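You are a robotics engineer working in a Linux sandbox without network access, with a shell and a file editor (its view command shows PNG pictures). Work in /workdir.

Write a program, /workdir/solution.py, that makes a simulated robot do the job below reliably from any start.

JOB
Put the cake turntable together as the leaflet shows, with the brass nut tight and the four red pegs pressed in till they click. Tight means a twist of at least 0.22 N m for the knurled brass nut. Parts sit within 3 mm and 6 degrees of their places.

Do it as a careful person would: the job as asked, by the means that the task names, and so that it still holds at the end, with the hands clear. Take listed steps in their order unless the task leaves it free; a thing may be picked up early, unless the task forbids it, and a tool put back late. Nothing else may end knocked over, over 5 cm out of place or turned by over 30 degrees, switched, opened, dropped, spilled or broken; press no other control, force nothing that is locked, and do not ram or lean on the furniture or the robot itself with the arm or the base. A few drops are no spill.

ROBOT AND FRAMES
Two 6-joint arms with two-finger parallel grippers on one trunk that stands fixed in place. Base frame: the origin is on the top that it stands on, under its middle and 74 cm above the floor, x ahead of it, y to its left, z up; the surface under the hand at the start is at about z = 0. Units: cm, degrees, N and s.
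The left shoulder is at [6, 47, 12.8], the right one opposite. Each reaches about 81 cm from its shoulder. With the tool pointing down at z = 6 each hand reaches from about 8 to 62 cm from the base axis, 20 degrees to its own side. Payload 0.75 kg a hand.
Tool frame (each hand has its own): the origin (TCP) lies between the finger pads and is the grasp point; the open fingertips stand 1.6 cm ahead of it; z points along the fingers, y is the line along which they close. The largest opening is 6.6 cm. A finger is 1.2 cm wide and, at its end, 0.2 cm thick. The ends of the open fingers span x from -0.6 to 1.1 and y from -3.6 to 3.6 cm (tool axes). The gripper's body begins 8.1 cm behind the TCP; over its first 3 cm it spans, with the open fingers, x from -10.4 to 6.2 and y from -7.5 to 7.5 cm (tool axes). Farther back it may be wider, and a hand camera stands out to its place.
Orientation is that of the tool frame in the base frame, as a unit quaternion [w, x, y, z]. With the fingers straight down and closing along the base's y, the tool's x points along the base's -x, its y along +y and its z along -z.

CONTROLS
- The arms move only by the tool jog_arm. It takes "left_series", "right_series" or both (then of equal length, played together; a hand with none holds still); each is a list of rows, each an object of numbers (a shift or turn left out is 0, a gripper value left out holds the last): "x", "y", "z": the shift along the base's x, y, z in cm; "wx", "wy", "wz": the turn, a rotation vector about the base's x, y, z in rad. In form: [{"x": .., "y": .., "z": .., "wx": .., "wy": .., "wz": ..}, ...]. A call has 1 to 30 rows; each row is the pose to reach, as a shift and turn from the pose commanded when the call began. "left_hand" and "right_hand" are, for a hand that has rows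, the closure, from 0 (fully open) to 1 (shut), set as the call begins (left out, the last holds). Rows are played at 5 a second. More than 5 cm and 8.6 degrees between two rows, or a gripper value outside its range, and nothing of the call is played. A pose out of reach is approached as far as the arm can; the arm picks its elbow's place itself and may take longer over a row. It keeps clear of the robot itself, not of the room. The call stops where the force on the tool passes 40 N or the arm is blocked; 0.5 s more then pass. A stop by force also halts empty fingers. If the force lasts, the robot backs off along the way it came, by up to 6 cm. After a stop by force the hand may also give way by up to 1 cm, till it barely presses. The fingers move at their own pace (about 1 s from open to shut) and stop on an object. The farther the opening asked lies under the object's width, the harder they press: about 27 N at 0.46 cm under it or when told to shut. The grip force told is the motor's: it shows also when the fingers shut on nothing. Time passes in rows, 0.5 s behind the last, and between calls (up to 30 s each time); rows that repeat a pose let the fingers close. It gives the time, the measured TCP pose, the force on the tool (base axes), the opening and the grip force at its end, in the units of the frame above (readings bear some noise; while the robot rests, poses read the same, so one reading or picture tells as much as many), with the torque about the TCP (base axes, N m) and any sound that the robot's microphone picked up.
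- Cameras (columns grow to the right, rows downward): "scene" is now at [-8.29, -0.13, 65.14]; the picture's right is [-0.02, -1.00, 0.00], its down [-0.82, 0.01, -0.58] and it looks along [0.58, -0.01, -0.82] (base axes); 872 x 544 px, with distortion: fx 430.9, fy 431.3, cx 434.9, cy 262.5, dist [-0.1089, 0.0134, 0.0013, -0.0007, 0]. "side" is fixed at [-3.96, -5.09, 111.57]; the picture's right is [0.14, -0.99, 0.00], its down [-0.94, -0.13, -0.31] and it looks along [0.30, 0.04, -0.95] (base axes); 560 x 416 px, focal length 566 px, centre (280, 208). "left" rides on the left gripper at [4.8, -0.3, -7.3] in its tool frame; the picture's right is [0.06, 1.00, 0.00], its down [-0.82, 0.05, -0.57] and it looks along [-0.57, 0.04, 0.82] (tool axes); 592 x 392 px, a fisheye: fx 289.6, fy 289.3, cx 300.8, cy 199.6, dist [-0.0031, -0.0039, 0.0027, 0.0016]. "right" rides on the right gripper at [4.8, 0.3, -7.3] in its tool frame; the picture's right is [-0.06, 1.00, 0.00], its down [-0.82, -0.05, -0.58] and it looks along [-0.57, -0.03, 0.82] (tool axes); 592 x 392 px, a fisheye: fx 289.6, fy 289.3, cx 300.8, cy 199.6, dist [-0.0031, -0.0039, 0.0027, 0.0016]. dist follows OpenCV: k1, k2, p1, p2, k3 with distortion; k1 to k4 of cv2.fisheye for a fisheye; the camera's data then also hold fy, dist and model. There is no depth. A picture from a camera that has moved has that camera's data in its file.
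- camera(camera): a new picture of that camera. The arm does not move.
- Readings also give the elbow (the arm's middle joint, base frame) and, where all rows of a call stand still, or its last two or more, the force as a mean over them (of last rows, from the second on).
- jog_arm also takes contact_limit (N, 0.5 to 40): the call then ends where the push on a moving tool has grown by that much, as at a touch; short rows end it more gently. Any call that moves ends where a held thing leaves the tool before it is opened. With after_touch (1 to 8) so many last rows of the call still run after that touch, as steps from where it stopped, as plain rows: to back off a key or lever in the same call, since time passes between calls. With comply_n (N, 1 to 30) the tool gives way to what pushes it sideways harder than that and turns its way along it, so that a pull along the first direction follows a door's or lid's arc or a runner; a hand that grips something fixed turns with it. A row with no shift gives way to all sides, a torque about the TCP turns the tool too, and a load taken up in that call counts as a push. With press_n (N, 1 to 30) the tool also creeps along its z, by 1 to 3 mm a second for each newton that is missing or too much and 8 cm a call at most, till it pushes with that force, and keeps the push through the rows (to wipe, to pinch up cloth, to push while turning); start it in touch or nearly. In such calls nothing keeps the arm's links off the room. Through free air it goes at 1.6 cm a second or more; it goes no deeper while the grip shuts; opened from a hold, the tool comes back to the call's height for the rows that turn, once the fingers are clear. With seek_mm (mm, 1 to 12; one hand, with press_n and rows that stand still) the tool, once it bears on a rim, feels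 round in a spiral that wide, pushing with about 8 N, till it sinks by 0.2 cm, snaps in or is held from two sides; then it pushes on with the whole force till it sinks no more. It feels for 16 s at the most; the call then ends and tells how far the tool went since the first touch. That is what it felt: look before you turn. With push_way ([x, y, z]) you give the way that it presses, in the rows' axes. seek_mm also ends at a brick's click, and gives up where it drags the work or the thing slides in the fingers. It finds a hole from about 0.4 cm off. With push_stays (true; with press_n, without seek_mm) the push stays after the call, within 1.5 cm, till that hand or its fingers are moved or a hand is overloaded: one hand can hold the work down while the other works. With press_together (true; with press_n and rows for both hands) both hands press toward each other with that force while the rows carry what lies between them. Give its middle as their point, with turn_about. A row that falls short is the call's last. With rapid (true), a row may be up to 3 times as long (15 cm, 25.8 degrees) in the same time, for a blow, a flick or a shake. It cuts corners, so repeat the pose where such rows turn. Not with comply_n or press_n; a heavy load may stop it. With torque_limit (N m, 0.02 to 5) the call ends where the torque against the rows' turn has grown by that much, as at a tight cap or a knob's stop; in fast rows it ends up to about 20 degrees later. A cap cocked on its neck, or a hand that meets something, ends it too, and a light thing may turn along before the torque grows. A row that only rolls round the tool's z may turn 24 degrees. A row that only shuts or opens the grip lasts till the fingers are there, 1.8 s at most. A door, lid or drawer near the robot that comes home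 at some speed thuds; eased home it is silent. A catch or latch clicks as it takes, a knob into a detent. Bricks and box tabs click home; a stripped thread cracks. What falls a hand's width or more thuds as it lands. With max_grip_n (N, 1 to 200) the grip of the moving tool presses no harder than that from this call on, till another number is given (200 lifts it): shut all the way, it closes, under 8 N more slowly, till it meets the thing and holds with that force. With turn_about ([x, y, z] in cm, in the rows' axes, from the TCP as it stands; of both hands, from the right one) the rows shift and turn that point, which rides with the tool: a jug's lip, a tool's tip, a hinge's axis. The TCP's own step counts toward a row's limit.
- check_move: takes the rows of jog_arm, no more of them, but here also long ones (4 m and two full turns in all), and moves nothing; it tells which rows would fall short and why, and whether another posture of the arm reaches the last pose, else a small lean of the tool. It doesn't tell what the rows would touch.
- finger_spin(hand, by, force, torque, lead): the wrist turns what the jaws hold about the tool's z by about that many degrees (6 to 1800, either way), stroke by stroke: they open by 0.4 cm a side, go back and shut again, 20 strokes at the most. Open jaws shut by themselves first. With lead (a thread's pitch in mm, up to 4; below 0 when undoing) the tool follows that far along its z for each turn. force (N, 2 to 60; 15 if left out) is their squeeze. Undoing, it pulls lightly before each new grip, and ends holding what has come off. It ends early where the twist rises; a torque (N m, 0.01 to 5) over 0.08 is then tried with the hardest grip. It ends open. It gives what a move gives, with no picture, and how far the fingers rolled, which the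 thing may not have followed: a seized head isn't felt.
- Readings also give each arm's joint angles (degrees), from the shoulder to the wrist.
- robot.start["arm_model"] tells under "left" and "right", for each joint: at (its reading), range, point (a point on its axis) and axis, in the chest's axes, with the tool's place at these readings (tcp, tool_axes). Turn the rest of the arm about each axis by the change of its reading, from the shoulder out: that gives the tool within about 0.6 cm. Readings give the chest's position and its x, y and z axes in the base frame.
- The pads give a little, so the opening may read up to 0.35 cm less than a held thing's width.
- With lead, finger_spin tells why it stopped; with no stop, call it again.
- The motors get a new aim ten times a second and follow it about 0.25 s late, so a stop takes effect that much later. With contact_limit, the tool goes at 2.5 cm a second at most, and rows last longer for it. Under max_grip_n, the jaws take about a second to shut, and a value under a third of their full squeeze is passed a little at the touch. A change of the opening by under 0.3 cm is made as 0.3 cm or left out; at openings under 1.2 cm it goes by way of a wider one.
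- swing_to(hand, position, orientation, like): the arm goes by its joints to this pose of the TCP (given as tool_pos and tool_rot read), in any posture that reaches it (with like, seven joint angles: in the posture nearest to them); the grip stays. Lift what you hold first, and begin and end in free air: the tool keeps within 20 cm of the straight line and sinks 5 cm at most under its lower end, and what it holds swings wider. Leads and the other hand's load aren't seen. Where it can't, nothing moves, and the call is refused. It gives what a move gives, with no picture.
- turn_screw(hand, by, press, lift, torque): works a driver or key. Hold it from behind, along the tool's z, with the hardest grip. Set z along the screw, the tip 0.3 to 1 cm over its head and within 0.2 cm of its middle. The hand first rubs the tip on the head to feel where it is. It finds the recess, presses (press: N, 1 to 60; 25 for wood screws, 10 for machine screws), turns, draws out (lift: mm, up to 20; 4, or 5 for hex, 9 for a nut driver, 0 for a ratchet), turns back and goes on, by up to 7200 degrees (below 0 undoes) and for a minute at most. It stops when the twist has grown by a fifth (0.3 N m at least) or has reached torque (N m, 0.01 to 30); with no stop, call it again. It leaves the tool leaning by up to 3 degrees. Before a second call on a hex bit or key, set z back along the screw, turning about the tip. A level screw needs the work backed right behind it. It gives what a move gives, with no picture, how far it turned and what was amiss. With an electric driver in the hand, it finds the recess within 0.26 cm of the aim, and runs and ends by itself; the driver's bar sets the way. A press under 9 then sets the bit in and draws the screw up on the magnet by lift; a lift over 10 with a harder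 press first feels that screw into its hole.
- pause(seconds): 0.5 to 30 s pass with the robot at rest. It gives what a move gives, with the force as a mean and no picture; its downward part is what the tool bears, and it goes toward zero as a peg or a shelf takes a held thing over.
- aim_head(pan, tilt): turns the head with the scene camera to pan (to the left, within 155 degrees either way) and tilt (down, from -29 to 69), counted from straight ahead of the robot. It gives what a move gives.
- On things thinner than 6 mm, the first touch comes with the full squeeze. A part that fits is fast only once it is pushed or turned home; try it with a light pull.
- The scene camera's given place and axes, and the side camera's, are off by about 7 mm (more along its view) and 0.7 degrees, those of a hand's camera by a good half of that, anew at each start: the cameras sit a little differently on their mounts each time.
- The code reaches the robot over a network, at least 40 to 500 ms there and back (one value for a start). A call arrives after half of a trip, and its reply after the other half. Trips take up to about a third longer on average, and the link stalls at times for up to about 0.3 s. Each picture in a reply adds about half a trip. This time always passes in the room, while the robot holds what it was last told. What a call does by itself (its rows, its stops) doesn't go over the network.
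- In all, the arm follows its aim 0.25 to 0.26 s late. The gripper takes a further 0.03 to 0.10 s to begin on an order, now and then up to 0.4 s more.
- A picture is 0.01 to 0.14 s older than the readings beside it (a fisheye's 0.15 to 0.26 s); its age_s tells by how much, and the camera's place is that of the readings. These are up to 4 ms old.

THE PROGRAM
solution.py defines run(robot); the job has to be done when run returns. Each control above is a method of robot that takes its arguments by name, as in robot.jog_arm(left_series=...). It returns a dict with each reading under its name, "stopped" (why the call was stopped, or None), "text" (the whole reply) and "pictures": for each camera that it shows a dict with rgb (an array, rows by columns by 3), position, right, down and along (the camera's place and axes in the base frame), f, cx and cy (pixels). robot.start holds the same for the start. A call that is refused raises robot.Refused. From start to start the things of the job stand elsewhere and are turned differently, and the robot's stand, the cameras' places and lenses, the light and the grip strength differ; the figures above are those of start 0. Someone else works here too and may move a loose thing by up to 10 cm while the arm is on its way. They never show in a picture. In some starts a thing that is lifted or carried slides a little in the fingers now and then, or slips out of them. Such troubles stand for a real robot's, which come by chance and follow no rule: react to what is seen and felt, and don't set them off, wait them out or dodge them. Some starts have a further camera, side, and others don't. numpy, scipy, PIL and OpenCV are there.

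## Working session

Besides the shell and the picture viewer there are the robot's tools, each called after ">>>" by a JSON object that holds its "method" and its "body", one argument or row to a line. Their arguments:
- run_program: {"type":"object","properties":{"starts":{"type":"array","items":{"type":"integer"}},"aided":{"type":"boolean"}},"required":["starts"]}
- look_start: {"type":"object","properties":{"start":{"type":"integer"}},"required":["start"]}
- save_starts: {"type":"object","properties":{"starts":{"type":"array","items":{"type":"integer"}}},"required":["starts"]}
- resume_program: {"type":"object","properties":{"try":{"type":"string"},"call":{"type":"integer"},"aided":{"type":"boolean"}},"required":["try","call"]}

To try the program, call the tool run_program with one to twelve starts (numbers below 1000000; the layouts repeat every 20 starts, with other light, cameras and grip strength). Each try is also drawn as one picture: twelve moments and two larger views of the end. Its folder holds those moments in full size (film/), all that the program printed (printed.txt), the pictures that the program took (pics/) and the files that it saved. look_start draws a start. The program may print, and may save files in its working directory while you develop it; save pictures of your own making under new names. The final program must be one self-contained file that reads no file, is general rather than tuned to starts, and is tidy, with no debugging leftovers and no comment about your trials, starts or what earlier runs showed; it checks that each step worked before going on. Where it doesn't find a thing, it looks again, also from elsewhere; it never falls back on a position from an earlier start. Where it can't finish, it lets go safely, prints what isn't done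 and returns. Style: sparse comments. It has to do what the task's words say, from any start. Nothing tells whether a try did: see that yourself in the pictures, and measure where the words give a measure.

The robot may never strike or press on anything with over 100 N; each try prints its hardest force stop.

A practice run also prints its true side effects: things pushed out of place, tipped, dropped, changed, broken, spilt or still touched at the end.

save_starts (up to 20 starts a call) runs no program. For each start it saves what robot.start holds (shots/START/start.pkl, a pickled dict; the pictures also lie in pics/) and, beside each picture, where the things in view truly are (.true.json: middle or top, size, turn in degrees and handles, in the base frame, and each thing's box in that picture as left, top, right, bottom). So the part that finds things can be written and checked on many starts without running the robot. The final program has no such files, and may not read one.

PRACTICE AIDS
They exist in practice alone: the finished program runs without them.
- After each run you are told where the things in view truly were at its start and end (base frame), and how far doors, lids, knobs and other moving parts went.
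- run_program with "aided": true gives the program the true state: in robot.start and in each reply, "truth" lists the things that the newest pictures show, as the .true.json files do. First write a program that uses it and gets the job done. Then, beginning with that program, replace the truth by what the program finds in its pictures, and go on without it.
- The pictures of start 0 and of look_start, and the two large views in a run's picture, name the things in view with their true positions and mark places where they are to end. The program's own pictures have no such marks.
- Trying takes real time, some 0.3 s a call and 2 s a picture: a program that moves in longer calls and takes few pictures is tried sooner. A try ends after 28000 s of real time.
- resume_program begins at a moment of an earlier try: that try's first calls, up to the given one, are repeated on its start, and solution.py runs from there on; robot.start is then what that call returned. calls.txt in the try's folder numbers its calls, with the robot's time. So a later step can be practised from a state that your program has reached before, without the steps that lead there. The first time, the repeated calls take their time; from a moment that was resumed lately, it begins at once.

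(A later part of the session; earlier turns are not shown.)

```bash
cd /workdir; cat src/e_arm.py
```

```text
# The fingertips' middle in the tool frame.
TIP = frame((.42, 0, 1.6))
# A joint that moves rests this far (degrees) behind its aim, and sags by SAG.
PLAY = np.radians([.17, .85, .55, .15, .3, .3])
SAG = np.radians([0, 0, .6, 0, -.1, 0])
FULL_OPENING = 6.6
# N m for each degree that the last joint lags behind its aim.
WRIST_SPRING = .175
# The elbow may stand out this far to the right of the right shoulder, where the wall is.
ELBOW_ROOM = 9


class Chain:
    """Kinematics of one arm, from its shoulder to the fingertips' middle."""

    def __init__(self, start, side):
        model = start['arm_model'][side]
        points = np.array(model['point']) + start['chest position']
        self.shoulder, elbow, wrist = points[1], points[3], points[5]
        self.upper, self.fore = length(elbow - self.shoulder), length(wrist - elbow)
        self.hand = length(np.array(model['tcp']) + start['chest position'] - wrist)
        self.to_wrist = inverse(TIP)[:3, 3] - self.hand * Z

    def wrist(self, pose):
        return carry(pose, self.to_wrist)

    def slack(self, pose):
        return self.upper + self.fore - length(self.wrist(pose) - self.shoulder)

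    def cramped(self, pose):
        """Whether the folded arm would swing its elbow too far out to the right."""
        waist, lift = self.solve(pose, np.zeros(6))[:2]
        return self.shoulder[1] < 0 and (6.5 - self.upper * np.sin(lift)) * np.sin(waist) + 4 * np.cos(waist) > ELBOW_ROOM

    def forward(self, q):
        waist = spin(q[0] * Z)
        fore = waist @ spin((q[1] + q[2]) * Y)
        wrist = self.shoulder + self.upper * (waist @ spin(q[1] * Y))[:, 2] + self.fore * fore[:, 2]
        rotation = fore @ spin(q[3] * Z) @ spin(q[4] * Y) @ spin(q[5] * Z)
        return frame(wrist - rotation @ self.to_wrist, rotation)

    def solve(self, pose, near):
        way = self.wrist(pose) - self.shoulder
        cosine = (way @ way - self.upper ** 2 - self.fore ** 2) / (2 * self.upper * self.fore)
        elbow = np.arccos(np.clip(cosine, -1, 1))
        waist = np.arctan2(way[1], way[0])
        lift = (np.arctan2(length(way[:2]), way[2])
                - np.arctan2(self.fore * np.sin(elbow), self.upper + self.fore * np.cos(elbow)))
        rest = (spin(waist * Z) @ spin((lift + elbow) * Y)).T @ pose[:3, :3]
        options = [np.array([waist, lift, elbow, np.arctan2(s * rest[1, 2], s * rest[0, 2]),
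                             s * np.arccos(np.clip(rest[2, 2], -1, 1)), np.arctan2(s * rest[2, 1], -s * rest[2, 0])])
                   for s in SIDES]
        return min(options, key=lambda q: abs(q[3] - near[3]) + abs(q[4] - near[4]))

    def jacobian(self, q):
        pose = self.forward(q)
        return np.stack([difference(self.forward(q + 1e-5 * e), pose) / 1e-5 for e in np.eye(6)], 1)


class Arm:
    """One arm with its camera. Poses are those of the fingertips' middle, corrected by what it has seen."""

    def __init__(self, robot, side):
        self.robot, self.side = robot, side
        self.chain = Chain(robot.start, side)
        self.joints = np.radians([0, 0, 0, 0, 90, 0])
        self.take(robot.start)
        self.lag = -SAG
        self.offsets, self.doubt = np.zeros(6), np.eye(6) * np.radians(1.5) ** 2
        view = View(robot.start['pictures'][side])
        self.rays = view.rays()
        self.mount = inverse(self.chain.forward(self.joints)) @ view.pose
        self.last_measured = self.joints
        self.seen, self.scene_shift = {}, None
        self.partner = self.part = self.held = self.origin = None

    def take(self, reply):
        w, x, y, z = reply[self.side + '_tool_rot']
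        tool = frame(reply[self.side + '_tool_pos'], Rotation.from_quat([x, y, z, w]).as_matrix())
        self.joints = self.chain.solve(tool @ TIP, self.joints)
        self.opening = reply[self.side + '_opening']
        self.force = np.array(reply[self.side + '_contact_force'])
        self.twist = reply[self.side + '_wrist_torque'][2]
        self.reply = reply
        return reply

    def creep(self, reply):
        """Follows an idle arm, whose joints go on creeping toward their aim."""
        aim = self.joints + self.lag
        self.take(reply)
        self.lag = aim - self.joints

    @property
    def pose(self):
        return self.chain.forward(self.joints + self.offsets)

    def solve(self, pose, near=None):
        return self.chain.solve(pose, self.joints if near is None else near) - self.offsets

    def reaches(self, pose, slack=.8):
        q = self.chain.solve(pose, np.radians([0, 0, 0, 0, 90, 0])) - self.offsets
        elbow, _, bend, roll = np.degrees(q[2:])
        return self.chain.slack(pose) > slack and elbow < 153 and 20 < bend < 121 and abs(roll) < 166 and not self.chain.cramped(pose)

    def within_reach(self, pose, slack=.6):
        """The pose, leant about the fingertips as far as it takes to reach it."""
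        axis = unit(np.cross(pose[:3, 3] - self.chain.shoulder, Z))
        for _ in range(90):
            outward = (self.chain.slack(pose) < slack) - int(self.chain.cramped(pose))
            if not outward:
                break
            pose = frame(pose[:3, 3], turn(axis, .5 * outward) @ pose[:3, :3])
        return pose

    def lean_for(self, place, heading, least, usual=25, slack=4):
        """The lean nearest to least that leaves the arm neither straight nor cramped; None if there is none."""
        for lean in range(least, -36, -5) if self.chain.cramped(leaning(place, heading, least)) else range(least, 36, 5):
            if self.reaches(leaning(place, heading, lean), slack if lean < usual else 1):
                return lean
        return None

    def heading(self, place):
        way = place[:2] - self.chain.shoulder[:2]
        return float(np.degrees(np.arctan2(way[1], way[0])))

    def play(self, aims, opening=None, free=True, **options):
        """Plays rows of joint aims and keeps track of how far the joints lag behind them."""
        origin = self.chain.forward(self.joints + self.lag) @ inverse(TIP)
        changes = [difference(self.chain.forward(aim) @ inverse(TIP), origin) for aim in aims]
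        options[self.side + '_series'] = [dict(zip(('x', 'y', 'z', 'wx', 'wy', 'wz'), map(float, c))) for c in changes]
        if opening is not None:
            options[self.side + '_hand'] = float(np.clip(1 - opening / FULL_OPENING, 0, 1))
        before = expected = self.joints
        for aim in aims:
            expected = np.clip(expected, aim + SAG - PLAY, aim + SAG + PLAY)
        reply = self.take(self.robot.jog_arm(**options))
        went = self.joints - before
        self.partner.creep(reply)
        if reply['stopped'] or 'press_n' in options:
            self.lag = np.sign(went) * PLAY - SAG
        elif free:
            slipped = (abs(expected - before) < 1e-6) & (abs(went) > np.radians(.25))
            self.lag = np.where(slipped, np.sign(went) * PLAY - SAG, aims[-1] - expected)
        else:
            self.lag = aims[-1] - self.joints
        return reply

    def route(self, start, goal, near, step):
        """Joint rows along which the fingertips run straight and the hand rolls the way its joint allows."""
        roll = self.solve(goal, near)[5] - near[5]
        swing = rotvec(goal[:3, :3] @ spin(-roll * Z) @ start[:3, :3].T)
        way, angle = goal[:3, 3] - start[:3, 3], length(swing + roll * start[:3, 2])
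        count = int(np.ceil(max(length(way) / step, np.degrees(angle) / min(6.5, 3 * step), 1)))
        shares = np.arange(1, count + 1) / count
        if count > 2:
            shares = np.r_[.35 / count, shares[:-1], 1 - .3 / count, 1]
        rows = []
        for share in shares:
            pose = frame(start[:3, 3] + share * way, spin(share * swing) @ start[:3, :3] @ spin(share * roll * Z))
            near = self.solve(self.within_reach(pose, .4), near)
            rows.append(near)
        return rows

    def move(self, *goals, step=3.2, opening=None, free=True, **options):
        rows, start = [self.joints], self.pose
        for goal in goals:
            rows += self.route(start, goal, rows[-1], step)
            start = goal
        while len(rows) > 1:
            batch, rows = rows[:25], rows[24:]
            aims, lag, anchor = [], self.lag, batch[0]
            for row in batch[1:]:
                going = abs(row - anchor) > np.radians(.08)
                lag = np.where(going, np.sign(row - anchor) * PLAY - SAG, lag)
                anchor = np.where(going, row, anchor)
                aims.append(anchor + lag)
            aims = self.spaced(aims)
            for first in range(0, len(aims), 30):
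                if self.play(aims[first:first + 30], opening, free, **options)['stopped']:
                    return False
        return True

    def travel(self, goal, clear, **options):
        """Goes to a pose by way of a height that is clear of everything."""
        ends = (self.pose, goal) if gap(self.pose, goal) > 2.5 else ()
        above = [self.within_reach(shifted(end, (clear - end[2, 3]) * Z)) for end in ends if end[2, 3] < clear - .3]
        if not self.move(*above, goal, **options):
            raise Failed(f'the {self.side} arm was stopped on its way')

    def spaced(self, aims):
        """The aims with rows put in wherever a step would be too long for the robot."""
        rows = [self.joints + self.lag]
        for aim in aims:
            change = difference(self.chain.forward(aim), self.chain.forward(rows[-1]))
            count = int(np.ceil(max(length(change[:3]) / 4.5, np.degrees(length(change[3:])) / 8.2, 1)))
            rows += list(np.linspace(rows[-1], aim, count + 1)[1:])
        return rows[1:]

    def correct(self, goal, tolerance, point=(0, 0, 0), pace=1.0, **options):
        """One short move of a point that rides with the hand; joints that would have to unstick are spared."""
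        across, up, degrees = tolerance
        scale = 1 / np.r_[across, across, up, np.radians([degrees] * 3)]
        miss = difference(goal @ frame(point), self.pose @ frame(point))
        jacobian = self.chain.jacobian(self.joints + self.offsets)
        jacobian[:3] += np.cross(jacobian[3:].T, self.pose[:3, :3] @ point).T
        jacobian *= scale[:, None]
        choices = []
        for used in itertools.product((False, True), repeat=6):
            used = np.array(used)
            columns = jacobian * used
            change = np.linalg.solve(columns.T @ columns + np.eye(6) / np.radians(4) ** 2, columns.T @ (miss * scale))
            lag = np.where(used, np.sign(change) * PLAY - SAG, self.lag)
            risk = (np.radians(.03) * used + .15 * abs(lag - self.lag)) * length(jacobian.T)
            choices.append((np.sum((miss * scale - jacobian @ change) ** 2) + np.sum(risk ** 2), change, lag))
        _, change, lag = min(choices[1:], key=lambda choice: choice[0])
        count = min(int(length(miss[:3]) / pace) + 1, 20)
        shares = np.r_[np.arange(1, count + 1) / count, 1]
        return self.play(self.spaced([self.joints + lag + share * change for share in shares]), **options)

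    def settle(self, goal, tolerance=(.06, .2, 1.5), point=(0, 0, 0), tries=6):
        """Corrects till the point is within tolerance: cm across, cm in height, degrees."""
        for attempt in range(tries + 1):
            miss = difference(goal @ frame(point), self.pose @ frame(point))
            if np.all(np.array([length(miss[:2]), abs(miss[2]), np.degrees(length(miss[3:]))]) < tolerance):
                return True
            if attempt == tries or self.correct(goal, tolerance, point)['stopped']:
                return False

    def grip(self, opening, rows=2, **options):
        self.play([self.joints + self.lag] * rows, opening, free=False, **options)
        return self.opening

    def sink(self, goal, point, pace=.4):
        """Goes down to a goal without leaning on what is in the way; tells how far above it the hand stays."""
        self.correct(goal, (.05, .15, 2.5), point, pace, free=False)
        return float((carry(self.pose, point) - carry(goal, point))[2])

    def press(self, force, rows=2, **options):
        return self.play([self.joints + self.lag] * rows, press_n=force, push_way=[0, 0, -1], **options)

    def roll(self, to, pace, **options):
        """Turns the last joint alone to an angle, by pace degrees a row."""
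        aim = self.joints + self.lag
        change = np.radians(to) - aim[5]
        count = int(np.ceil(abs(np.degrees(change)) / pace))
        aims = [aim + change * (k + 1) / count * np.eye(6)[5] for k in range(count)]
        for first in range(0, count, 30):
            if self.play(aims[first:first + 30], free=False, **options)['stopped']:
                return False
        return True

    def tighten(self, twist):
        """Winds the last joint up in small steps till it bears a twist; False if the thing keeps turning."""
        for _ in range(8):
            if self.twist > twist:
                break
            self.roll(np.degrees(self.joints + self.lag)[5] + np.clip((twist + .04 - self.twist) / WRIST_SPRING, .4, 5), 1.5)
            say('tighten', np.degrees(self.joints[5]), self.twist)  #dev
        self.lag[5] = np.radians(self.twist / WRIST_SPRING)
        return self.twist > twist

    def haul(self, shift):
        """Drags what the hand holds across the table, leading it by as much as it takes."""
        goal = self.pose[:3, 3] + shift
        for _ in range(int(length(shift)) + 8):
            miss = (goal - self.pose[:3, 3]) * [1, 1, 0]
            if miss @ unit(shift) < .3 or self.opening < .5:
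                break
            change = self.solve(shifted(self.pose, miss * min(1, 1.2 / length(miss)))) - self.joints
            if self.play([self.joints + self.lag + share * change for share in (.33, .67, 1)], free=False)['stopped']:
                break
            say('haul', goal - self.pose[:3, 3], self.force, self.opening)  #dev
        self.relax()

    def relax(self):
        """Takes the aim back to where the hand is, so that it stops pushing."""
        aim = self.joints + np.clip(self.lag + SAG, -.5 * PLAY, .5 * PLAY) - SAG
        self.play(self.spaced([aim]), free=False)

    def look(self):
        view = View(self.robot.camera(camera=self.side)['pictures'][self.side])
        view.joints = self.joints + self.offsets
        view.number = _SPY[0].pictures  #dev
        view.hand = self.chain.forward(view.joints)
        view.pose = view.hand @ self.mount
        view.blind[(self.rays[..., 2] < np.cos(np.radians(60))) | self.finger_mask()] = 1
        return view

    def finger_mask(self):
        eye, mask = self.mount[:3, 3], False
        for s in SIDES:
            near, far = (np.array([x, s * (self.opening / 2 - .1), .04]) for x in (.57, -.5))
            inside = np.array([-.3, s * (self.opening / 2 + .6), -2.5]) - eye

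            def within(point, way):
                normal = np.cross(point - eye, way)
                return self.rays @ (np.sign(normal @ inside) * normal @ self.mount[:3, :3]).astype(np.float32) > 0

            mask |= (within(near, far - near) & within(far, (-.367, s * .104, -1))
                     & (within(near, (.22, s * .457, -1)) | within(np.array([1.6, 0, -4]), Y)))
        return mask

    def calibrate(self):
        """Finds where the camera truly sits, from the open fingers' outline."""
        view = View(self.robot.camera(camera=self.side)['pictures'][self.side])
        view.pose = self.mount
        fingers = finger_shape(self.opening)
        fit = view.search(lambda eye: fingers, frame(), (1.3, 1.0, 1.6), (1, 1, 1, .3, .3, .5), tries=6)
        if fit.good(.7):
            self.mount = inverse(fit.pose) @ self.mount
        return fit.good(.7)

    def measure(self, view, shape, guess, span=0.0, yaws=(0,)):
        """Fits a thing that lies level at the guess's height, and corrects the joints' offsets by it."""
        guess = upright(guess[:3, 3], yaw_of(guess))
        jacobian = self.chain.jacobian(view.joints)
        lever = guess[:3, 3] - view.hand[:3, 3]
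        rows = np.vstack([jacobian[2] + np.cross(jacobian[3:].T, lever)[:, 2], jacobian[3:5]])
        drift = np.radians(.05) + .008 * length((view.joints - self.last_measured)[:5])
        doubt = self.doubt + np.eye(6) * drift ** 2
        before = rows @ doubt @ rows.T + np.diag([.15, np.radians(.4), np.radians(.4)]) ** 2
        up, roll, pitch = np.sqrt(np.diag(before))
        spread = (span + .5, span + .5, up, np.degrees(roll), np.degrees(pitch), 3 + span + np.ptp(yaws))
        fit = view.search(shape, guess, (span, span, min(1.5 * up, 2)), spread, yaws) if span else view.refine(shape, guess, spread)
        if fit.good():
            gain = doubt @ rows.T @ np.linalg.inv(before)
            change = -gain @ difference(fit.pose, guess)[2:5]
            known = np.linalg.inv(np.linalg.inv(before) + np.linalg.inv(fit.doubt[2:5, 2:5]) - np.diag(1 / np.diag(before)))
            self.doubt = doubt - gain @ (before - known) @ gain.T
            self.offsets, view.joints = self.offsets + change, view.joints + change
            self.last_measured = view.joints
            correction = self.chain.forward(view.joints) @ inverse(view.hand)
            view.hand, view.pose, fit.pose = correction @ view.hand, correction @ view.pose, correction @ fit.pose
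        return fit

    def inspect(self, view, shape, held, spread, span):
        """Fits a thing between the fingers, in the hand's frame."""
        close = copy.copy(view)
        close.pose = self.mount
        return close.search(shape, held, span, spread)

    def holds(self, part):
        return -.25 - .06 * part.width < self.opening + .1 - part.width < .3

    def heard(self, sound):
        return sound in str(self.reply.get('heard'))
```

```bash
cd /workdir; sed -n 1,420p src/f_job.py
```

```text
# Height of the fingertips at which a hand passes over everything.
CLEAR = 13.5
# The twist read at the wrist when the nut counts as tight, in N m; the wrist's friction is part of it.
TIGHT = .43


class Job:
    def __init__(self, robot):
        self.robot = robot
        self.left, self.right = self.arms = Arm(robot, 'left'), Arm(robot, 'right')
        self.left.partner, self.right.partner = self.right, self.left
        self.scene = {}
        self.in_rack, self.in_base = set(range(8)), set()
        self.in_stand, self.in_platter = set(range(5)), set()
        self.done = []
        self.clear = CLEAR
        self.heights = {'base': BASE_TOP, 'rack': RACK_TOP, 'stand': STAND_TOP, 'cover': MAT + COVER_PLATE,
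                        'nut': MAT + NUT, 'platter': MAT + PLATTER}

    def shape(self, name):
        if name == 'cover' and name in self.done:
            return lambda eye: covered_shape(eye, 'nut' in self.done, 'spindle' in self.done)
        return {'base': lambda eye: base_shape(eye, self.in_base), 'rack': lambda eye: rack_shape(eye, self.in_rack),
                'stand': lambda eye: stand_shape(eye, self.in_stand), 'cover': cover_shape, 'nut': nut_shape,
                'platter': lambda eye: platter_shape(eye, self.in_platter)}[name]

    def park(self, *arms):
        for arm in arms or self.arms:
            home = frame((29, .96 * arm.chain.shoulder[1], 22), DOWN)
            if gap(arm.pose, home) > 4:
                arm.travel(home, self.clear + 3)

    def survey(self, *names):
        self.park()
        view = View(self.robot.camera(camera='scene')['pictures']['scene'])
        for name in names:
            fit = find_in_scene(view, name, self.shape(name), self.heights[name])
            say('scene', name, show(fit.pose), fit.seen, fit.share)  #dev
            if not fit.good(.6):
                raise Failed(f'the {name} is not to be seen')
            self.scene[name] = fit.pose
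            for arm in self.arms:
                arm.seen.pop(name, None)

    def where(self, arm, name):
        """A thing's pose as this arm knows it."""
        pose = arm.seen.get(name)
        if pose is None:
            pose = shifted(self.scene[name], 0 if arm.scene_shift is None else arm.scene_shift)
        return upright((*pose[:2, 3], self.heights[name]), yaw_of(pose))

    def spot(self, arm, name, view=None):
        """Measures a thing with a hand's camera; None if it is not where it should be."""
        view = view or arm.look()
        guess, fresh = self.where(arm, name), name not in arm.seen
        fit = arm.measure(view, self.shape(name), guess, 2.2 if fresh else .8)
        if not fit.good():
            fit = arm.measure(view, self.shape(name), guess, 4, (-8, 0, 8))
        say(arm.side, name, show(fit.pose), fit.seen, fit.share, np.degrees(arm.offsets).round(1))  #dev
        snap(view, name, (self.shape(name), fit.pose))  #dev
        if not fit.good():
            return None
        if fresh and gap(fit.pose, guess) < 3:
            for other in self.arms:
                if other is arm or other.scene_shift is None:
                    other.scene_shift = (fit.pose - self.scene[name])[:3, 3] * [1, 1, 0]
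        arm.seen[name] = fit.pose
        return fit.pose

    def approach(self, arm, name, grasp, heights, opening, tolerance=(.12, .15, 2)):
        """Comes down to a grasp on a thing in steps, looking at each; gives the last view."""
        level = 0
        for _ in range(len(heights) + 8):
            pose = arm.seen[name] if level else self.where(arm, name)
            goal = arm.within_reach(shifted(grasp(pose), heights[level] * Z))
            if level:
                arm.move(goal, step=1.2, opening=opening)
                say('miss', off(goal, arm.pose))  #dev
            else:
                arm.travel(goal, self.clear, opening=FULL_OPENING)
            if not heights[level]:
                arm.settle(goal, tolerance)
            view = arm.look()
            found = self.spot(arm, name, view)
            if found is None:
                self.survey(name)
                level = 0
            elif gap(found, pose) > (.3 if not heights[level] else 2.5):
                level = max(level - 1, 0)
            elif level == len(heights) - 1:
                return view
            else:
                level += 1
        raise Failed(f'the hand could not be brought to the {name}')

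    def prepare(self):
        self.robot.aim_head(pan=0, tilt=55)
        self.park()
        for arm in self.arms:
            for roll in (0, 30, -30, 60):
                if roll:
                    arm.roll(roll, 20)
                if arm.calibrate():
                    break
        self.survey(*self.heights)

    def relocate(self, arm, name, pose):
        """Notes that an arm has brought a thing to a new place."""
        self.scene[name] = shifted(pose, -arm.scene_shift)
        for other in self.arms:
            other.seen.pop(name, None)
        arm.seen[name] = pose

    def obstacles(self, arm):
        """Upright cylinders around all things, by name: x, y, radius, top."""
        def at(pose, radius, top):
            return (*pose[:2, 3], radius, top)

        base, rack, stand = (self.where(arm, name) for name in ('cover' if 'cover' in self.done else 'base', 'rack', 'stand'))
        things = {'base': [at(base, BASE_RADIUS, BASE_TOP + 1.3), at(base, HUB_RADIUS, BASE_TOP + SPINDLE_TOP)],
                  'rack': [at(rack @ rack_slot(k), 2.4, RACK_TOP + 1.3 * (k in self.in_rack)) for k in np.arange(0, 7.1, .5)],
                  'stand': [at(stand @ frame(y * Y), 1.7, STAND_TOP) for y in np.arange(-10, 10.1, 2)]
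                  + [at(stand @ stand_slot(k), PEG_RADIUS, STAND_TOP + stand_slot(k)[2, 3]) for k in self.in_stand]}
        for name, radius in (('cover', BASE_RADIUS), ('nut', NUT_RADIUS), ('platter', PLATTER_RADIUS)):
            if name not in self.done:
                things[name] = [at(self.where(arm, name), radius, self.heights[name])]
        if 'platter' in self.done:
            things['base'].append(at(base, PLATTER_RADIUS, PLATTER_TOP + PEG_HEAD))
        return things

    def room(self, things, hand, opening):
        """How far a hand stays from the nearest of some obstacles."""
        points, things = carry(hand, hand_points(opening))[:, None], np.vstack(list(things.values()))
        return float(np.maximum(length(points[..., :2] - things[:, :2]) - things[:, 2], points[..., 2] - things[:, 3]).min())

    def plan_slide(self):
        """The arm and shift that bring the base where both arms reach it; an arm is strong only along itself."""
        here, things = self.where(self.left, 'base')[:3, 3], self.obstacles(self.left)
        things = np.vstack([circles for name, circles in things.items() if name != 'base'])

        def crowding(spots):
            room = length(spots[:, None, :2] - things[:, :2]) - things[:, 2] - BASE_RADIUS
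            return np.maximum(1.7 - room.min(1), 0) ** 2

        def cost(spots):
            left, right = (length((spots - arm.chain.shoulder)[:, :2]) for arm in self.arms)
            return np.maximum(abs(left - 52) - 1.8, 0) ** 2 + .25 * np.maximum(right - 62, 0) ** 2 + 3 * crowding(spots)

        best = (cost(here[None])[0] - 1.5, None, None)
        for arm, skew, sign in itertools.product(self.arms, (-12, -6, 0, 6, 12), SIDES):
            shifts = np.arange(1, 12, .25)[:, None] * (turn(Z, arm.heading(here) + skew) @ X * sign)
            costs = cost(here + shifts) + 5 * np.maximum.accumulate(crowding(here + shifts) - crowding(here[None]) > 1)
            costs += .03 * length(shifts) + .01 * abs(skew)
            if costs.min() < best[0]:
                best = (costs.min(), arm, shifts[costs.argmin()])
        return best[1:]

    def place_base(self):
        for _ in range(5):
            self.watch(self.left, 'base')
            arm, shift = self.plan_slide()
            if arm is None:
                return
            here = self.where(arm, 'base')[:3, 3]
            far = max((here, here + shift), key=lambda place: length(place - arm.chain.shoulder))
            for skew in (55, 45, 30, 0):
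                heading = arm.heading(here) - np.sign(arm.chain.shoulder[1]) * skew
                lean = arm.lean_for(far + 2 * Z, heading, 15, 35, 6)
                if lean is not None and arm.reaches(leaning(far + 2 * Z, heading, lean), 3):
                    break
            if lean is None:
                raise Failed('the base is out of reach')
            self.park(arm.partner)
            self.approach(arm, 'base', lambda base: leaning(carry(base, .8 * Z), heading, lean) @ frame(-lean / 90 * X),
                          (6, 3, 0), 5.5, (.25, .3, 3))
            if gap(self.where(arm, 'base'), frame(here)) < 2.5:
                start = arm.pose
                arm.grip(0)
                say('drag', arm.side, shift, heading, lean, arm.opening)  #dev
                arm.haul(shift)
                arm.seen['base'] = shifted(arm.seen['base'], (arm.pose - start)[:3, 3] * [1, 1, 0])
                arm.grip(FULL_OPENING)
            arm.move(shifted(arm.pose, 5 * Z))
            if self.spot(arm, 'base') is None:
                self.survey('base')
            else:
                self.relocate(arm, 'base', arm.seen['base'])
        raise Failed('the base could not be brought within reach')

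    def watch(self, arm, name):
        """Sets a hand where its camera overlooks a thing."""
        def vantage(pose):
            heading = arm.heading(pose[:3, 3])
            return leaning(pose[:3, 3] + turn(Z, heading) @ (-12, 0, 14), heading, 30)

        if gap(arm.partner.pose, self.where(arm, name)) < 22:
            self.park(arm.partner)
        self.approach(arm, name, vantage, (1,), FULL_OPENING)

    def take(self, arm, part, held, *lift, origin=None):
        """Shuts the hand on a part and lifts it."""
        arm.origin = arm.pose, arm.opening
        arm.grip(0)
        arm.move(*lift or [arm.within_reach(shifted(arm.pose, 3 * Z))], step=1)
        arm.part, arm.held = part, held
        say('width', part.name, arm.opening, show(held))  #dev
        if not arm.holds(part):
            self.put_back(arm)
            raise Failed(f'the {part.name} was not caught')
        arm.origin = origin or arm.origin

    def release(self, arm, opening, *retreat):
        arm.relax()
        arm.part = None
        arm.grip(opening)
        arm.move(*retreat or [arm.within_reach(shifted(arm.pose, 3.5 * Z))], step=1.5)

    def put_back(self, arm):
        """Sets down what a hand holds where it was taken from."""
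        pose, opening = arm.origin
        if arm.opening > .3:
            arm.travel(shifted(pose, 1.5 * Z), self.clear, step=2)
            arm.settle(shifted(pose, 1.5 * Z), (.1, .3, 2), tries=3)
            arm.sink(pose, np.zeros(3))
        self.release(arm, opening)

    def check_hold(self, arm):
        if not arm.holds(arm.part):
            raise Failed(f'the {arm.part.name} left the hand')

    def sight(self, arm, name):
        """Measures a held part and the thing under it in one picture."""
        self.check_hold(arm)
        view, part = arm.look(), arm.part
        fit = arm.inspect(view, part.shape, arm.held, part.shift, (.4, .15, .4))
        if not fit.good(.75, 15):
            fit = best_of([fit] + [arm.inspect(view, part.shape, frame(arm.held[:3, 3], turn(Y, pitch) @ arm.held[:3, :3]),
                                               (.6, .1, .6, 2, 8, 2), (1, .15, 1)) for pitch in (0, -15, 15)])
            arm.held = fit.pose
        say('held', off(fit.pose, arm.held), fit.seen, fit.share, arm.opening)  #dev
        snap(view, 'held', (part.shape, view.hand @ fit.pose))  #dev
        view.hide(view.hand @ fit.pose, *part.hulls)
        pose = self.spot(arm, name, view)
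        if pose is None:
            self.survey(name)
            raise Failed(f'the {name} was not where it had been')
        return pose, fit.pose

    def aim(self, arm, name, home, hover, tolerance=.06):
        """Carries a part over its place on a thing and lines it up; gives the hand's final pose and the part's hold."""
        above = arm.within_reach(shifted(home(self.where(arm, name), arm.held), (hover + 2) * Z))
        if gap(arm.pose, above) > 2.5 or arm.pose[2, 3] < above[2, 3] - 2:
            arm.travel(above, self.clear + 1)
        for step in range(5):
            pose, held = self.sight(arm, name)
            goal, point = home(pose, held), held[:3, 3]
            miss = carry(goal, point) - carry(arm.pose, point)
            say('to go', miss)  #dev
            if not step:
                arm.move(shifted(goal, (hover + .2) * Z), step=1)
            arm.settle(shifted(goal, hover * Z), (tolerance, .2, 1.5), point, 4)
            say('settled', carry(goal, point) - carry(arm.pose, point))  #dev
            if step and length(miss[:2]) < .25:
                break
        self.check_hold(arm)
        return goal, held

    def insert(self, arm, goal, point, depth, force=5):
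        """Lowers a part that meets its hole's rim depth above its place, feeling for the hole if it has to."""
        first = max(depth - 1.0, 0)
        above = arm.sink(shifted(goal, first * Z), point, .25) + first
        say('insert', depth, above, carry(goal, point) - carry(arm.pose, point), arm.force)  #dev
        if above > depth - .3:
            arm.press(force, seek_mm=4)
            goal = shifted(goal, (carry(arm.pose, point) - carry(goal, point)) * [1, 1, 0])
            above = (carry(arm.pose, point) - carry(goal, point))[2]
        if .2 < above < depth - .3:
            above = arm.sink(shifted(goal, -.2 * Z), point) - .2
        say('inserted', carry(goal, point) - carry(arm.pose, point), arm.force)  #dev
        if above > depth - .8:
            self.withdraw(arm, depth)

    def withdraw(self, arm, height):
        arm.relax()
        arm.move(arm.within_reach(shifted(arm.pose, height * Z)), step=.6)
        raise Failed(f'the {arm.part.name} did not go in')

    def sits(self, view, shape, seat):
        """Whether a picture shows a part in its seat."""
        fit = view.refine(shape, seat, (.1, .1, .06, .5, .5, 2), reaches=(5, 4, 3, 2.5))
        say('sits', off(fit.pose, seat), fit.seen, fit.share)  #dev
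        snap(view, 'sits', (shape, fit.pose))  #dev
        return fit.good(.55, 12) and length((fit.pose - seat)[:3, 3]) < .3

    def deliver(self, arm, opening, name, shape, seat):
        """Lets a part go and looks whether it is in its seat on a thing; if not, takes it up again."""
        part, origin, pose = arm.part, arm.origin, arm.pose
        self.release(arm, opening)
        for _ in range(2):
            view = arm.look()
            found = self.spot(arm, name, view)
            if found is not None and self.sits(view, shape, found @ seat):
                return
            arm.move(arm.within_reach(shifted(arm.pose, 1.5 * Z)), step=1)
        arm.move(pose, step=1)
        arm.settle(pose, (.15, .2, 2), tries=3)
        self.take(arm, part, arm.held, origin=origin)
        raise Failed(f'the {part.name} was not in its seat')

    def roller_grasp(self, arm, seat):
        """Heading and lean with which an arm reaches a roller's seat, or None."""
        natural = arm.heading(seat[:3, 3])
        heading = natural + wrap(yaw_of(seat) + 90 - natural, 180)
        lean = arm.lean_for(seat[:3, 3] + 3.6 * Z, heading, 10)
        return None if lean is None else (heading, lean)

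    def pick_roller(self, arm):
        slot = min(self.in_rack)
        heading, lean = self.roller_grasp(arm, self.where(arm, 'rack') @ rack_slot(slot))

        def grasp(rack):
            square = heading + wrap(yaw_of(rack) + 90 - heading, 180)
            return leaning((rack @ rack_slot(slot))[:3, 3], square, lean) @ frame((0, 0, -.6 - abs(lean) / 130))

        view = self.approach(arm, 'rack', grasp, (7, 2.5, 0), 3.0)
        seat = arm.seen['rack'] @ rack_slot(slot)
        self.sits(view, sunk_roller, seat) or say('NOT IN RACK')  #dev
        self.take(arm, ROLLER_PART, frame(carry(inverse(view.hand), seat[:3, 3]) * [1, 0, 1], turn(Z, 90)))
        self.in_rack.discard(slot)

    def seat_roller(self, arm, k):
        heading, lean = self.roller_grasp(arm, self.where(arm, 'base') @ pocket(k))

        def home(base, held):
            square = heading + wrap(yaw_of(base @ pocket(k)) + 90 - heading, 180)
            return leaning((base @ pocket(k))[:3, 3], square, lean) @ frame(-held[:3, 3])

        goal, held = self.aim(arm, 'base', home, 2.5)
        above = arm.sink(goal, held[:3, 3])
        if above > .6:
            above = arm.sink(goal, held[:3, 3])
        say('down', above, carry(goal, held[:3, 3]) - carry(arm.pose, held[:3, 3]), arm.force)  #dev
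        if above > 1:
            self.withdraw(arm, 2)
        self.in_base.add(k)
        try:
            self.deliver(arm, 3, 'base', sunk_roller, pocket(k))
        except Failed:
            self.in_base.discard(k)
            raise
        say(truth('roller', (arm.seen['base'] @ pocket(k))[:3, 3]))  #dev

    def fit_roller(self):
        """The left arm fills the pockets that lie far from the right one, as long as it reaches the rack."""
        left, right = self.arms
        seats = {k: self.where(right, 'base') @ pocket(k) for k in range(8) if k not in self.in_base}
        order = sorted(seats, key=lambda k: -length(seats[k][:3, 3] - right.chain.shoulder))
        at_hand = bool(left.part) + sum(bool(self.roller_grasp(left, self.where(left, 'rack') @ rack_slot(k))) for k in self.in_rack)
        far = [k for k in order[:at_hand] if (self.roller_grasp(right, seats[k]) or (0, 90))[1] > 25]
        arm = left if left.part or far and not right.part else right
        choice = [k for k in (far[::-1] if arm is left else []) + order if self.roller_grasp(arm, seats[k])]
        if not choice:
            raise Failed('the pockets are out of reach')
        k = choice[0]
        self.park(arm.partner)
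        if not arm.part:
            self.pick_roller(arm)
        self.seat_roller(arm, k)

    def shared(self, arm, name):
        """A thing's pose for this arm, with the turn that the other hand has seen."""
        return frame(self.where(arm, name)[:3, 3], arm.partner.seen[name][:3, :3])

    def watched(self, arm, name, shape, holds, span):
        """How a disc sits in a hand, as the other hand's camera sees it above a thing."""
        watcher = arm.partner
        view, hand = watcher.look(), watcher.seen[name] @ inverse(self.shared(arm, name)) @ arm.pose
        view.hide(hand, *hand_hulls(arm.opening))
        fit = best_of(view.search(shape, hand @ held, span, (2, 2, 2, 5, 5, 5)) for held in holds)
        snap(view, 'watched', (shape, fit.pose))  #dev
        say('watched', off(fit.pose, watcher.seen[name]), fit.seen, fit.share, arm.opening, truth('platter' if name == 'cover' else 'cover'))  #dev
        return inverse(hand) @ fit.pose

    def line_up(self, arm, name, holds, home, hover):
        """Brings a held disc over its place on a thing; gives the hand's final pose."""
        for step in range(7):
            self.check_hold(arm)
            arm.held = held = self.watched(arm, name, arm.part.shape, holds, (.5, .5, .5) if step else (2, 2, 1.2))
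            holds, goal = [held], home(self.shared(arm, name), held)
            miss = difference(shifted(goal, hover * Z) @ held, arm.pose @ held)
            if length(miss[:2]) < .08 + .015 * step and abs(miss[2]) < .4 and np.degrees(length(miss[3:])) < 2:
                break
            if miss[2] < -2:
                arm.move(shifted(goal, (hover + .8) * Z), step=1)
            else:
                arm.settle(shifted(goal, hover * Z), (.05, .3, 1.5), held[:3, 3], 2)
        return goal

    def fit_cover(self):
        arm, watcher = self.right, self.left
        base = self.where(arm, 'base')
        heading = arm.heading(base[:3, 3])
        if not arm.part:
            self.park(watcher)
            cover = self.where(arm, 'cover')
            lean, natural = arm.lean_for(base[:3, 3] + 5 * Z, heading, 10), arm.heading(cover[:3, 3])
            first = natural + wrap(heading + yaw_of(cover) - yaw_of(base) - natural, 45)
            view = self.approach(arm, 'cover', lambda pose: leaning(carry(pose, (.15 + lean / 115) * Z), first, lean) @ frame(-.15 * X),
                                 (6, 2.5, 0), FULL_OPENING)
            held = inverse(view.hand) @ arm.seen['cover']
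            held[1, 3] = 0
            self.take(arm, COVER_PART, held)
        self.watch(watcher, 'base')
        yaw = 45 * round((yaw_of(leaning(Z, heading, 0) @ arm.held) - yaw_of(base)) / 45)

        def home(base, held):
            return base @ upright(COVER_PLATE * Z, yaw) @ inverse(held)
```

```bash
cd /workdir; sed -n 420,660p src/f_job.py
```

```text
        arm.travel(shifted(home(self.where(arm, 'base'), arm.held), (POST + 1.8) * Z), self.clear, step=2.5)
        goal = self.line_up(arm, 'base', [arm.held], home, POST + .6)
        self.insert(arm, goal, arm.held[:3, 3], POST)
        cover = arm.pose @ self.watched(arm, 'base', COVER_PART.shape, [arm.held], (.5, .5, 1))
        if cover[2, 3] > BASE_TOP + COVER_PLATE + .7:
            self.withdraw(arm, POST + .5)
        arm.relax()
        arm.grip(FULL_OPENING)
        view = watcher.look()
        view.hide(watcher.seen['base'] @ inverse(self.shared(arm, 'base')) @ arm.pose, *hand_hulls(arm.opening))
        if not self.sits(view, covered_shape, shifted(watcher.seen['base'], COVER_PLATE * Z)):
            arm.grip(0)
            self.withdraw(arm, POST + .5)
        self.release(arm, FULL_OPENING, arm.within_reach(shifted(arm.pose, 5 * Z)))
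        self.done.append('cover')
        self.heights['cover'] = BASE_TOP + COVER_PLATE
        self.relocate(watcher, 'cover', watcher.seen['base'])
        self.park(arm)
        self.sits(watcher.look(), self.shape('cover'), shifted(watcher.seen['base'], COVER_PLATE * Z)) or say('NOT SEATED')  #dev
        say(truth('cover'), truth('base'))  #dev

    def free_heading(self, arm, name, grasp, opening):
        """The heading nearest to the arm's own at which the hand has room around a thing."""
        pose = self.where(arm, name or 'stand')
        things = {other: circles for other, circles in self.obstacles(arm).items() if other != name}
        natural = arm.heading(pose[:3, 3])
        return natural + max(range(-105, 106, 15), key=lambda skew: min(self.room(things, grasp(pose, natural + skew), opening), 1.5)
                             - abs(skew) / 200 - 9 * (not arm.reaches(shifted(grasp(pose, natural + skew), 3 * Z))))

    def standing(self, place, heading, lean, held):
        """The hand's pose in which a held part stands upright at a place."""
        rotation = leaning(place, heading, lean)[:3, :3]
        return frame(place, spin(np.cross(rotation @ held[:3, 2], Z)) @ rotation) @ frame(-held[:3, 3])

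    def fit_nut(self):
        arm = self.left
        self.park(self.right)

        def grasp(nut, heading):
            return leaning(carry(nut, (.2 - NUT) * Z), heading, 0) @ frame(.25 * X)

        if not arm.part:
            first = self.free_heading(arm, 'nut', grasp, 5.8)
            view = self.approach(arm, 'nut', lambda nut: grasp(nut, first), (9, 3, 0), 5.8, (.1, .15, 1))
            held = inverse(view.hand) @ arm.seen['nut']
            held[1, 3] = 0
            self.take(arm, NUT_PART, held)
        heading = arm.heading(self.where(arm, 'cover')[:3, 3])
        goal, held = self.aim(arm, 'cover', lambda cover, held: leaning(carry(cover, (HUB + NUT) * Z), heading, 0) @ frame(-held[:3, 3]),
                              POST - COVER_PLATE - HUB + .6)
        above = arm.sink(shifted(goal, -.1 * Z), held[:3, 3], .25)
        say('nut sunk', above)  #dev
        self.screw_nut(arm, arm.pose @ held)

    def nut_on_post(self, arm, guess):
        """The nut's pose, and how far it is above its seat."""
        view = arm.look()
        fit = arm.inspect(view, nut_face, inverse(view.hand) @ upright(guess[:3, 3]), (.6, .6, .6, .5, .5, .1), (1, 1, .6))
        snap(view, 'nuttop', (nut_face, view.hand @ fit.pose))  #dev
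        view.hide(view.hand @ fit.pose, cylinder(HUB_RADIUS + .1, -POST - .5, .2))
        cover = self.spot(arm, 'cover', view)
        nut = view.hand @ fit.pose
        say('nut', (nut - cover)[:3, 3], fit.seen, fit.share, truth('nut'), truth('base'))  #dev
        return nut, nut[2, 3] - cover[2, 3] - HUB - NUT

    def screw_nut(self, arm, nut):
        """Turns the nut stroke by stroke till it is down and has proved tight in two grips."""
        high, proofs, arm.part = 1.0, 0, None
        for _ in range(14):
            start = np.degrees(arm.joints[5])
            tight = not arm.roll(160, 10 if high > .4 else 3, torque_limit=.15) and arm.tighten(TIGHT)
            turned = np.degrees(arm.joints[5]) - start
            say('stroke', turned, arm.opening, arm.twist, arm.force)  #dev
            arm.grip(FULL_OPENING)
            if not tight or np.degrees(arm.joints[5]) > 100:
                arm.roll(-160, 20)
            nut, high = self.nut_on_post(arm, nut)
            proofs = (1 + proofs * (turned < 25)) * (tight and high < .55)
            if proofs == 2:
                break
            tips = carry(nut, -min(1.0, high + NUT - .35) * Z)
            arm.settle(leaning(tips, yaw_of(arm.pose) + 180, 0) @ frame(.27 * X), (.08, .12, 1.2), tries=4)
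            arm.grip(0)
            arm.sink(shifted(arm.pose, -.4 * Z), np.zeros(3))
        self.release(arm, FULL_OPENING)
        if proofs < 2:
            raise Failed('the nut did not come tight')
        self.done.append('nut')
        self.relocate(arm, 'cover', arm.seen['cover'])

    def pick_upright(self, arm, part, slot, lean, depth):
        """Takes the spindle or a peg from the stand, with the fingertips a depth below its top."""
        opening = part.width + 1.5

        def grasp(stand, heading):
            return leaning(carry(stand @ stand_slot(slot), -depth * Z), heading, lean) @ frame(-.1 * X)

        self.in_stand.discard(slot)
        heading = self.free_heading(arm, None, lambda stand, heading: grasp(stand, heading), opening)
        self.in_stand.add(slot)
        view = self.approach(arm, 'stand', lambda stand: grasp(stand, heading), (7, 2.5, 0), opening)
        seat = upright((arm.seen['stand'] @ stand_slot(slot))[:3, 3])
        held = inverse(view.hand) @ seat
        held[1, 3] = 0
        self.take(arm, part, held)
        self.in_stand.discard(slot)

    def fit_spindle(self):
        arm = self.left
        centre = self.where(arm, 'cover')[:3, 3]
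        heading = arm.heading(centre)
        lean = arm.lean_for(centre + 7 * Z, heading, 15)
        if not arm.part:
            self.pick_upright(arm, SPINDLE_PART, 0, lean, .9)
        depth, top = SPINDLE - SPINDLE_TOP + POST, (SPINDLE_TOP - COVER_PLATE) * Z
        goal, held = self.aim(arm, 'cover', lambda cover, held: self.standing(carry(cover, top), heading, lean, held), depth + .4, .04)
        self.insert(arm, goal, carry(held, -SPINDLE * Z), depth)
        self.deliver(arm, 3, 'cover', lambda eye: spindle_shape(eye, SPINDLE_TOP - POST - .2), frame(top))
        self.done.append('spindle')
        say(truth('spindle'), truth('base'))  #dev

    def rim_grasp(self, centre, heading, pitch):
        """The hand with one finger above and one below the platter's rim."""
        return leaning(centre + turn(Z, heading) @ (-8, 0, -.15), heading, 90 - pitch) @ upright((0, 0, 0), 90)

    def pick_platter(self, arm):
        platter, cover = self.where(arm, 'platter'), self.where(arm, 'cover')
        swing = wrap(yaw_of(cover) - yaw_of(platter), 45)
        things = self.obstacles(arm)
        del things['platter']

        def merit(heading):
            pick = self.rim_grasp(platter[:3, 3], heading, 30)
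            place = self.rim_grasp(np.r_[cover[:2, 3], PLATTER_TOP], heading + swing, 0)
            rooms = self.room(things, pick, 4), self.room({'': things['stand'] + things['rack']}, place, 3)
            return min(*rooms, 2.5) - abs(heading + 85) / 100 - 9 * (not (arm.reaches(pick) and arm.reaches(place)))

        heading = max(range(-125, -44, 10), key=merit)
        say('heading', heading, merit(heading), swing)  #dev
        self.approach(arm, 'platter', lambda pose: self.rim_grasp(pose[:3, 3], heading, 30) @ frame(-4 * Z), (8, 3, 0), 4, (.2, .15, 1.5))
        platter = arm.seen['platter']
        grasp = self.rim_grasp(platter[:3, 3], heading, 30)
        arm.move(grasp, step=1)
        arm.settle(grasp, (.15, .2, 2), tries=3)
        level = inverse(self.rim_grasp(np.zeros(3), heading, 0)) @ upright(turn(Z, heading) @ (.45, 0, .3), yaw_of(platter))
        self.take(arm, PLATTER_PART, frame(rotation=turn(X, 8)) @ level,
                  *[self.rim_grasp(platter[:3, 3] + up * Z, heading, pitch) for up, pitch in ((8, 0), (14, -6))])

    def fit_platter(self):
        arm, watcher = self.arms
        if not arm.part:
            self.park(arm)
            self.watch(watcher, 'cover')
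            self.pick_platter(arm)
        cover = self.where(arm, 'cover')
        yaw = 45 * round((yaw_of(arm.pose @ arm.held) - yaw_of(cover)) / 45)

        def home(cover, held):
            seat = cover @ upright((PLATTER_TOP - self.heights['cover']) * Z, yaw)
            hand = seat @ inverse(held)
            excess = max(np.degrees(np.arcsin(hand[2, 2])) - 6, 0)
            return frame(seat[:3, 3], turn(unit(np.cross(Z, hand[:3, 2])), excess) @ seat[:3, :3]) @ inverse(held)

        arm.travel(shifted(home(cover, arm.held), 7 * Z), self.clear, step=1.6)
        goal = self.line_up(arm, 'cover', [frame(rotation=turn(X, droop)) @ arm.held for droop in (0, -5, 5)], home, 1.5)
        seat, lying = carry(goal, arm.held[:3, 3]), arm.held
        for wobble in np.vstack([np.zeros((2, 3)), .15 * radials(6)]):
            arm.sink(shifted(goal, wobble - .15 * Z), arm.held[:3, 3], .25)
            lying = self.watched(arm, 'cover', platter_shape, [lying], (.5, .5, .8))
            if carry(arm.pose, lying[:3, 3])[2] < seat[2] + .3:
                break
            goal = shifted(goal, (seat - carry(goal, lying[:3, 3])) * [1, 1, 0])
        else:
            self.withdraw(arm, 3)
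        platter = arm.pose @ lying
        self.release(arm, 2.6, arm.pose @ frame(-5 * Z))
        self.done.append('platter')
        self.heights['platter'], self.clear = PLATTER_TOP, CLEAR + 2.5
        self.relocate(arm, 'platter', platter)
        self.park(arm)
        platter = arm.pose @ self.watched(arm, 'cover', platter_shape, [inverse(arm.pose) @ platter], (.5, .5, .8))
        platter[2, 3] > PLATTER_TOP + .3 and say('NOT SEATED')  #dev

    def fit_peg(self):
        arm, k = self.left, len(self.in_platter)
        self.park(self.right)
        hole = (self.where(arm, 'platter') @ peg_hole(k))[:3, 3]
        heading = arm.heading(hole)
        lean = arm.lean_for(hole + 4 * Z, heading, 20)
        if not arm.part:
            self.pick_upright(arm, PEG_PART, max(self.in_stand), lean, .95)
        aside = turn(Z, heading) @ ((0, 0, 0), (0, 0, 0), (.15, 0, 0), (-.15, 0, 0), (0, .15, 0), (0, -.15, 0))[self.misses % 6]
        goal, held = self.aim(arm, 'platter', lambda platter, held: self.standing(carry(platter @ peg_hole(k), PEG_HEAD * Z) + aside,
                                                                                  heading, lean, held), PEG - PEG_HEAD + .3, .04)
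        point = carry(held, -PEG * Z)
        arm.sink(shifted(goal, .1 * Z), point, .25)
        touch = carry(arm.pose, point)[2]
        say('sunk', carry(goal, point) - carry(arm.pose, point), arm.force)  #dev
        for force in (12, 16, 20, 25):
            arm.press(force, 5)
            say('press', force, carry(goal, point) - carry(arm.pose, point), arm.force)  #dev
            if arm.heard('snap') or touch - carry(arm.pose, point)[2] < .1:
                break
        if not arm.heard('snap'):
            self.withdraw(arm, 1.2)
        self.in_platter.add(k)
        self.release(arm, 3.3)
        view = arm.look()
        platter = self.spot(arm, 'platter', view)
        say(truth('peg', hole, 2), truth('platter'), truth('base'))  #dev
        if platter is None or not self.sits(view, peg_shape, platter @ peg_hole(k) @ frame(PEG_HEAD * Z)):
            raise Failed('a peg did not stay in its hole')

    def persist(self, step, tries=6):
        """Repeats a step that has failed, from where things are then."""
        for self.misses in range(tries):
            checkpoint(self, step.__name__)  #dev
            try:
                return step()
            except Failed as trouble:
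                say('TROUBLE', trouble)  #dev
                if self.misses == tries - 1:
                    raise
                for arm in self.arms:
                    if arm.part:
                        arm.grip(0, 5)
                        if not arm.holds(arm.part):
                            say('LOST', arm.part.name, arm.opening)  #dev
                            self.park()  #dev
                            self.robot.camera(camera='scene')  #dev
                            raise

    def assemble(self):
        self.prepare()
        for step in (self.place_base, *[self.fit_roller] * 8, self.fit_cover, self.fit_nut, self.fit_spindle,
                     self.fit_platter, *[self.fit_peg] * 4):
            self.persist(step)
        self.park()
```

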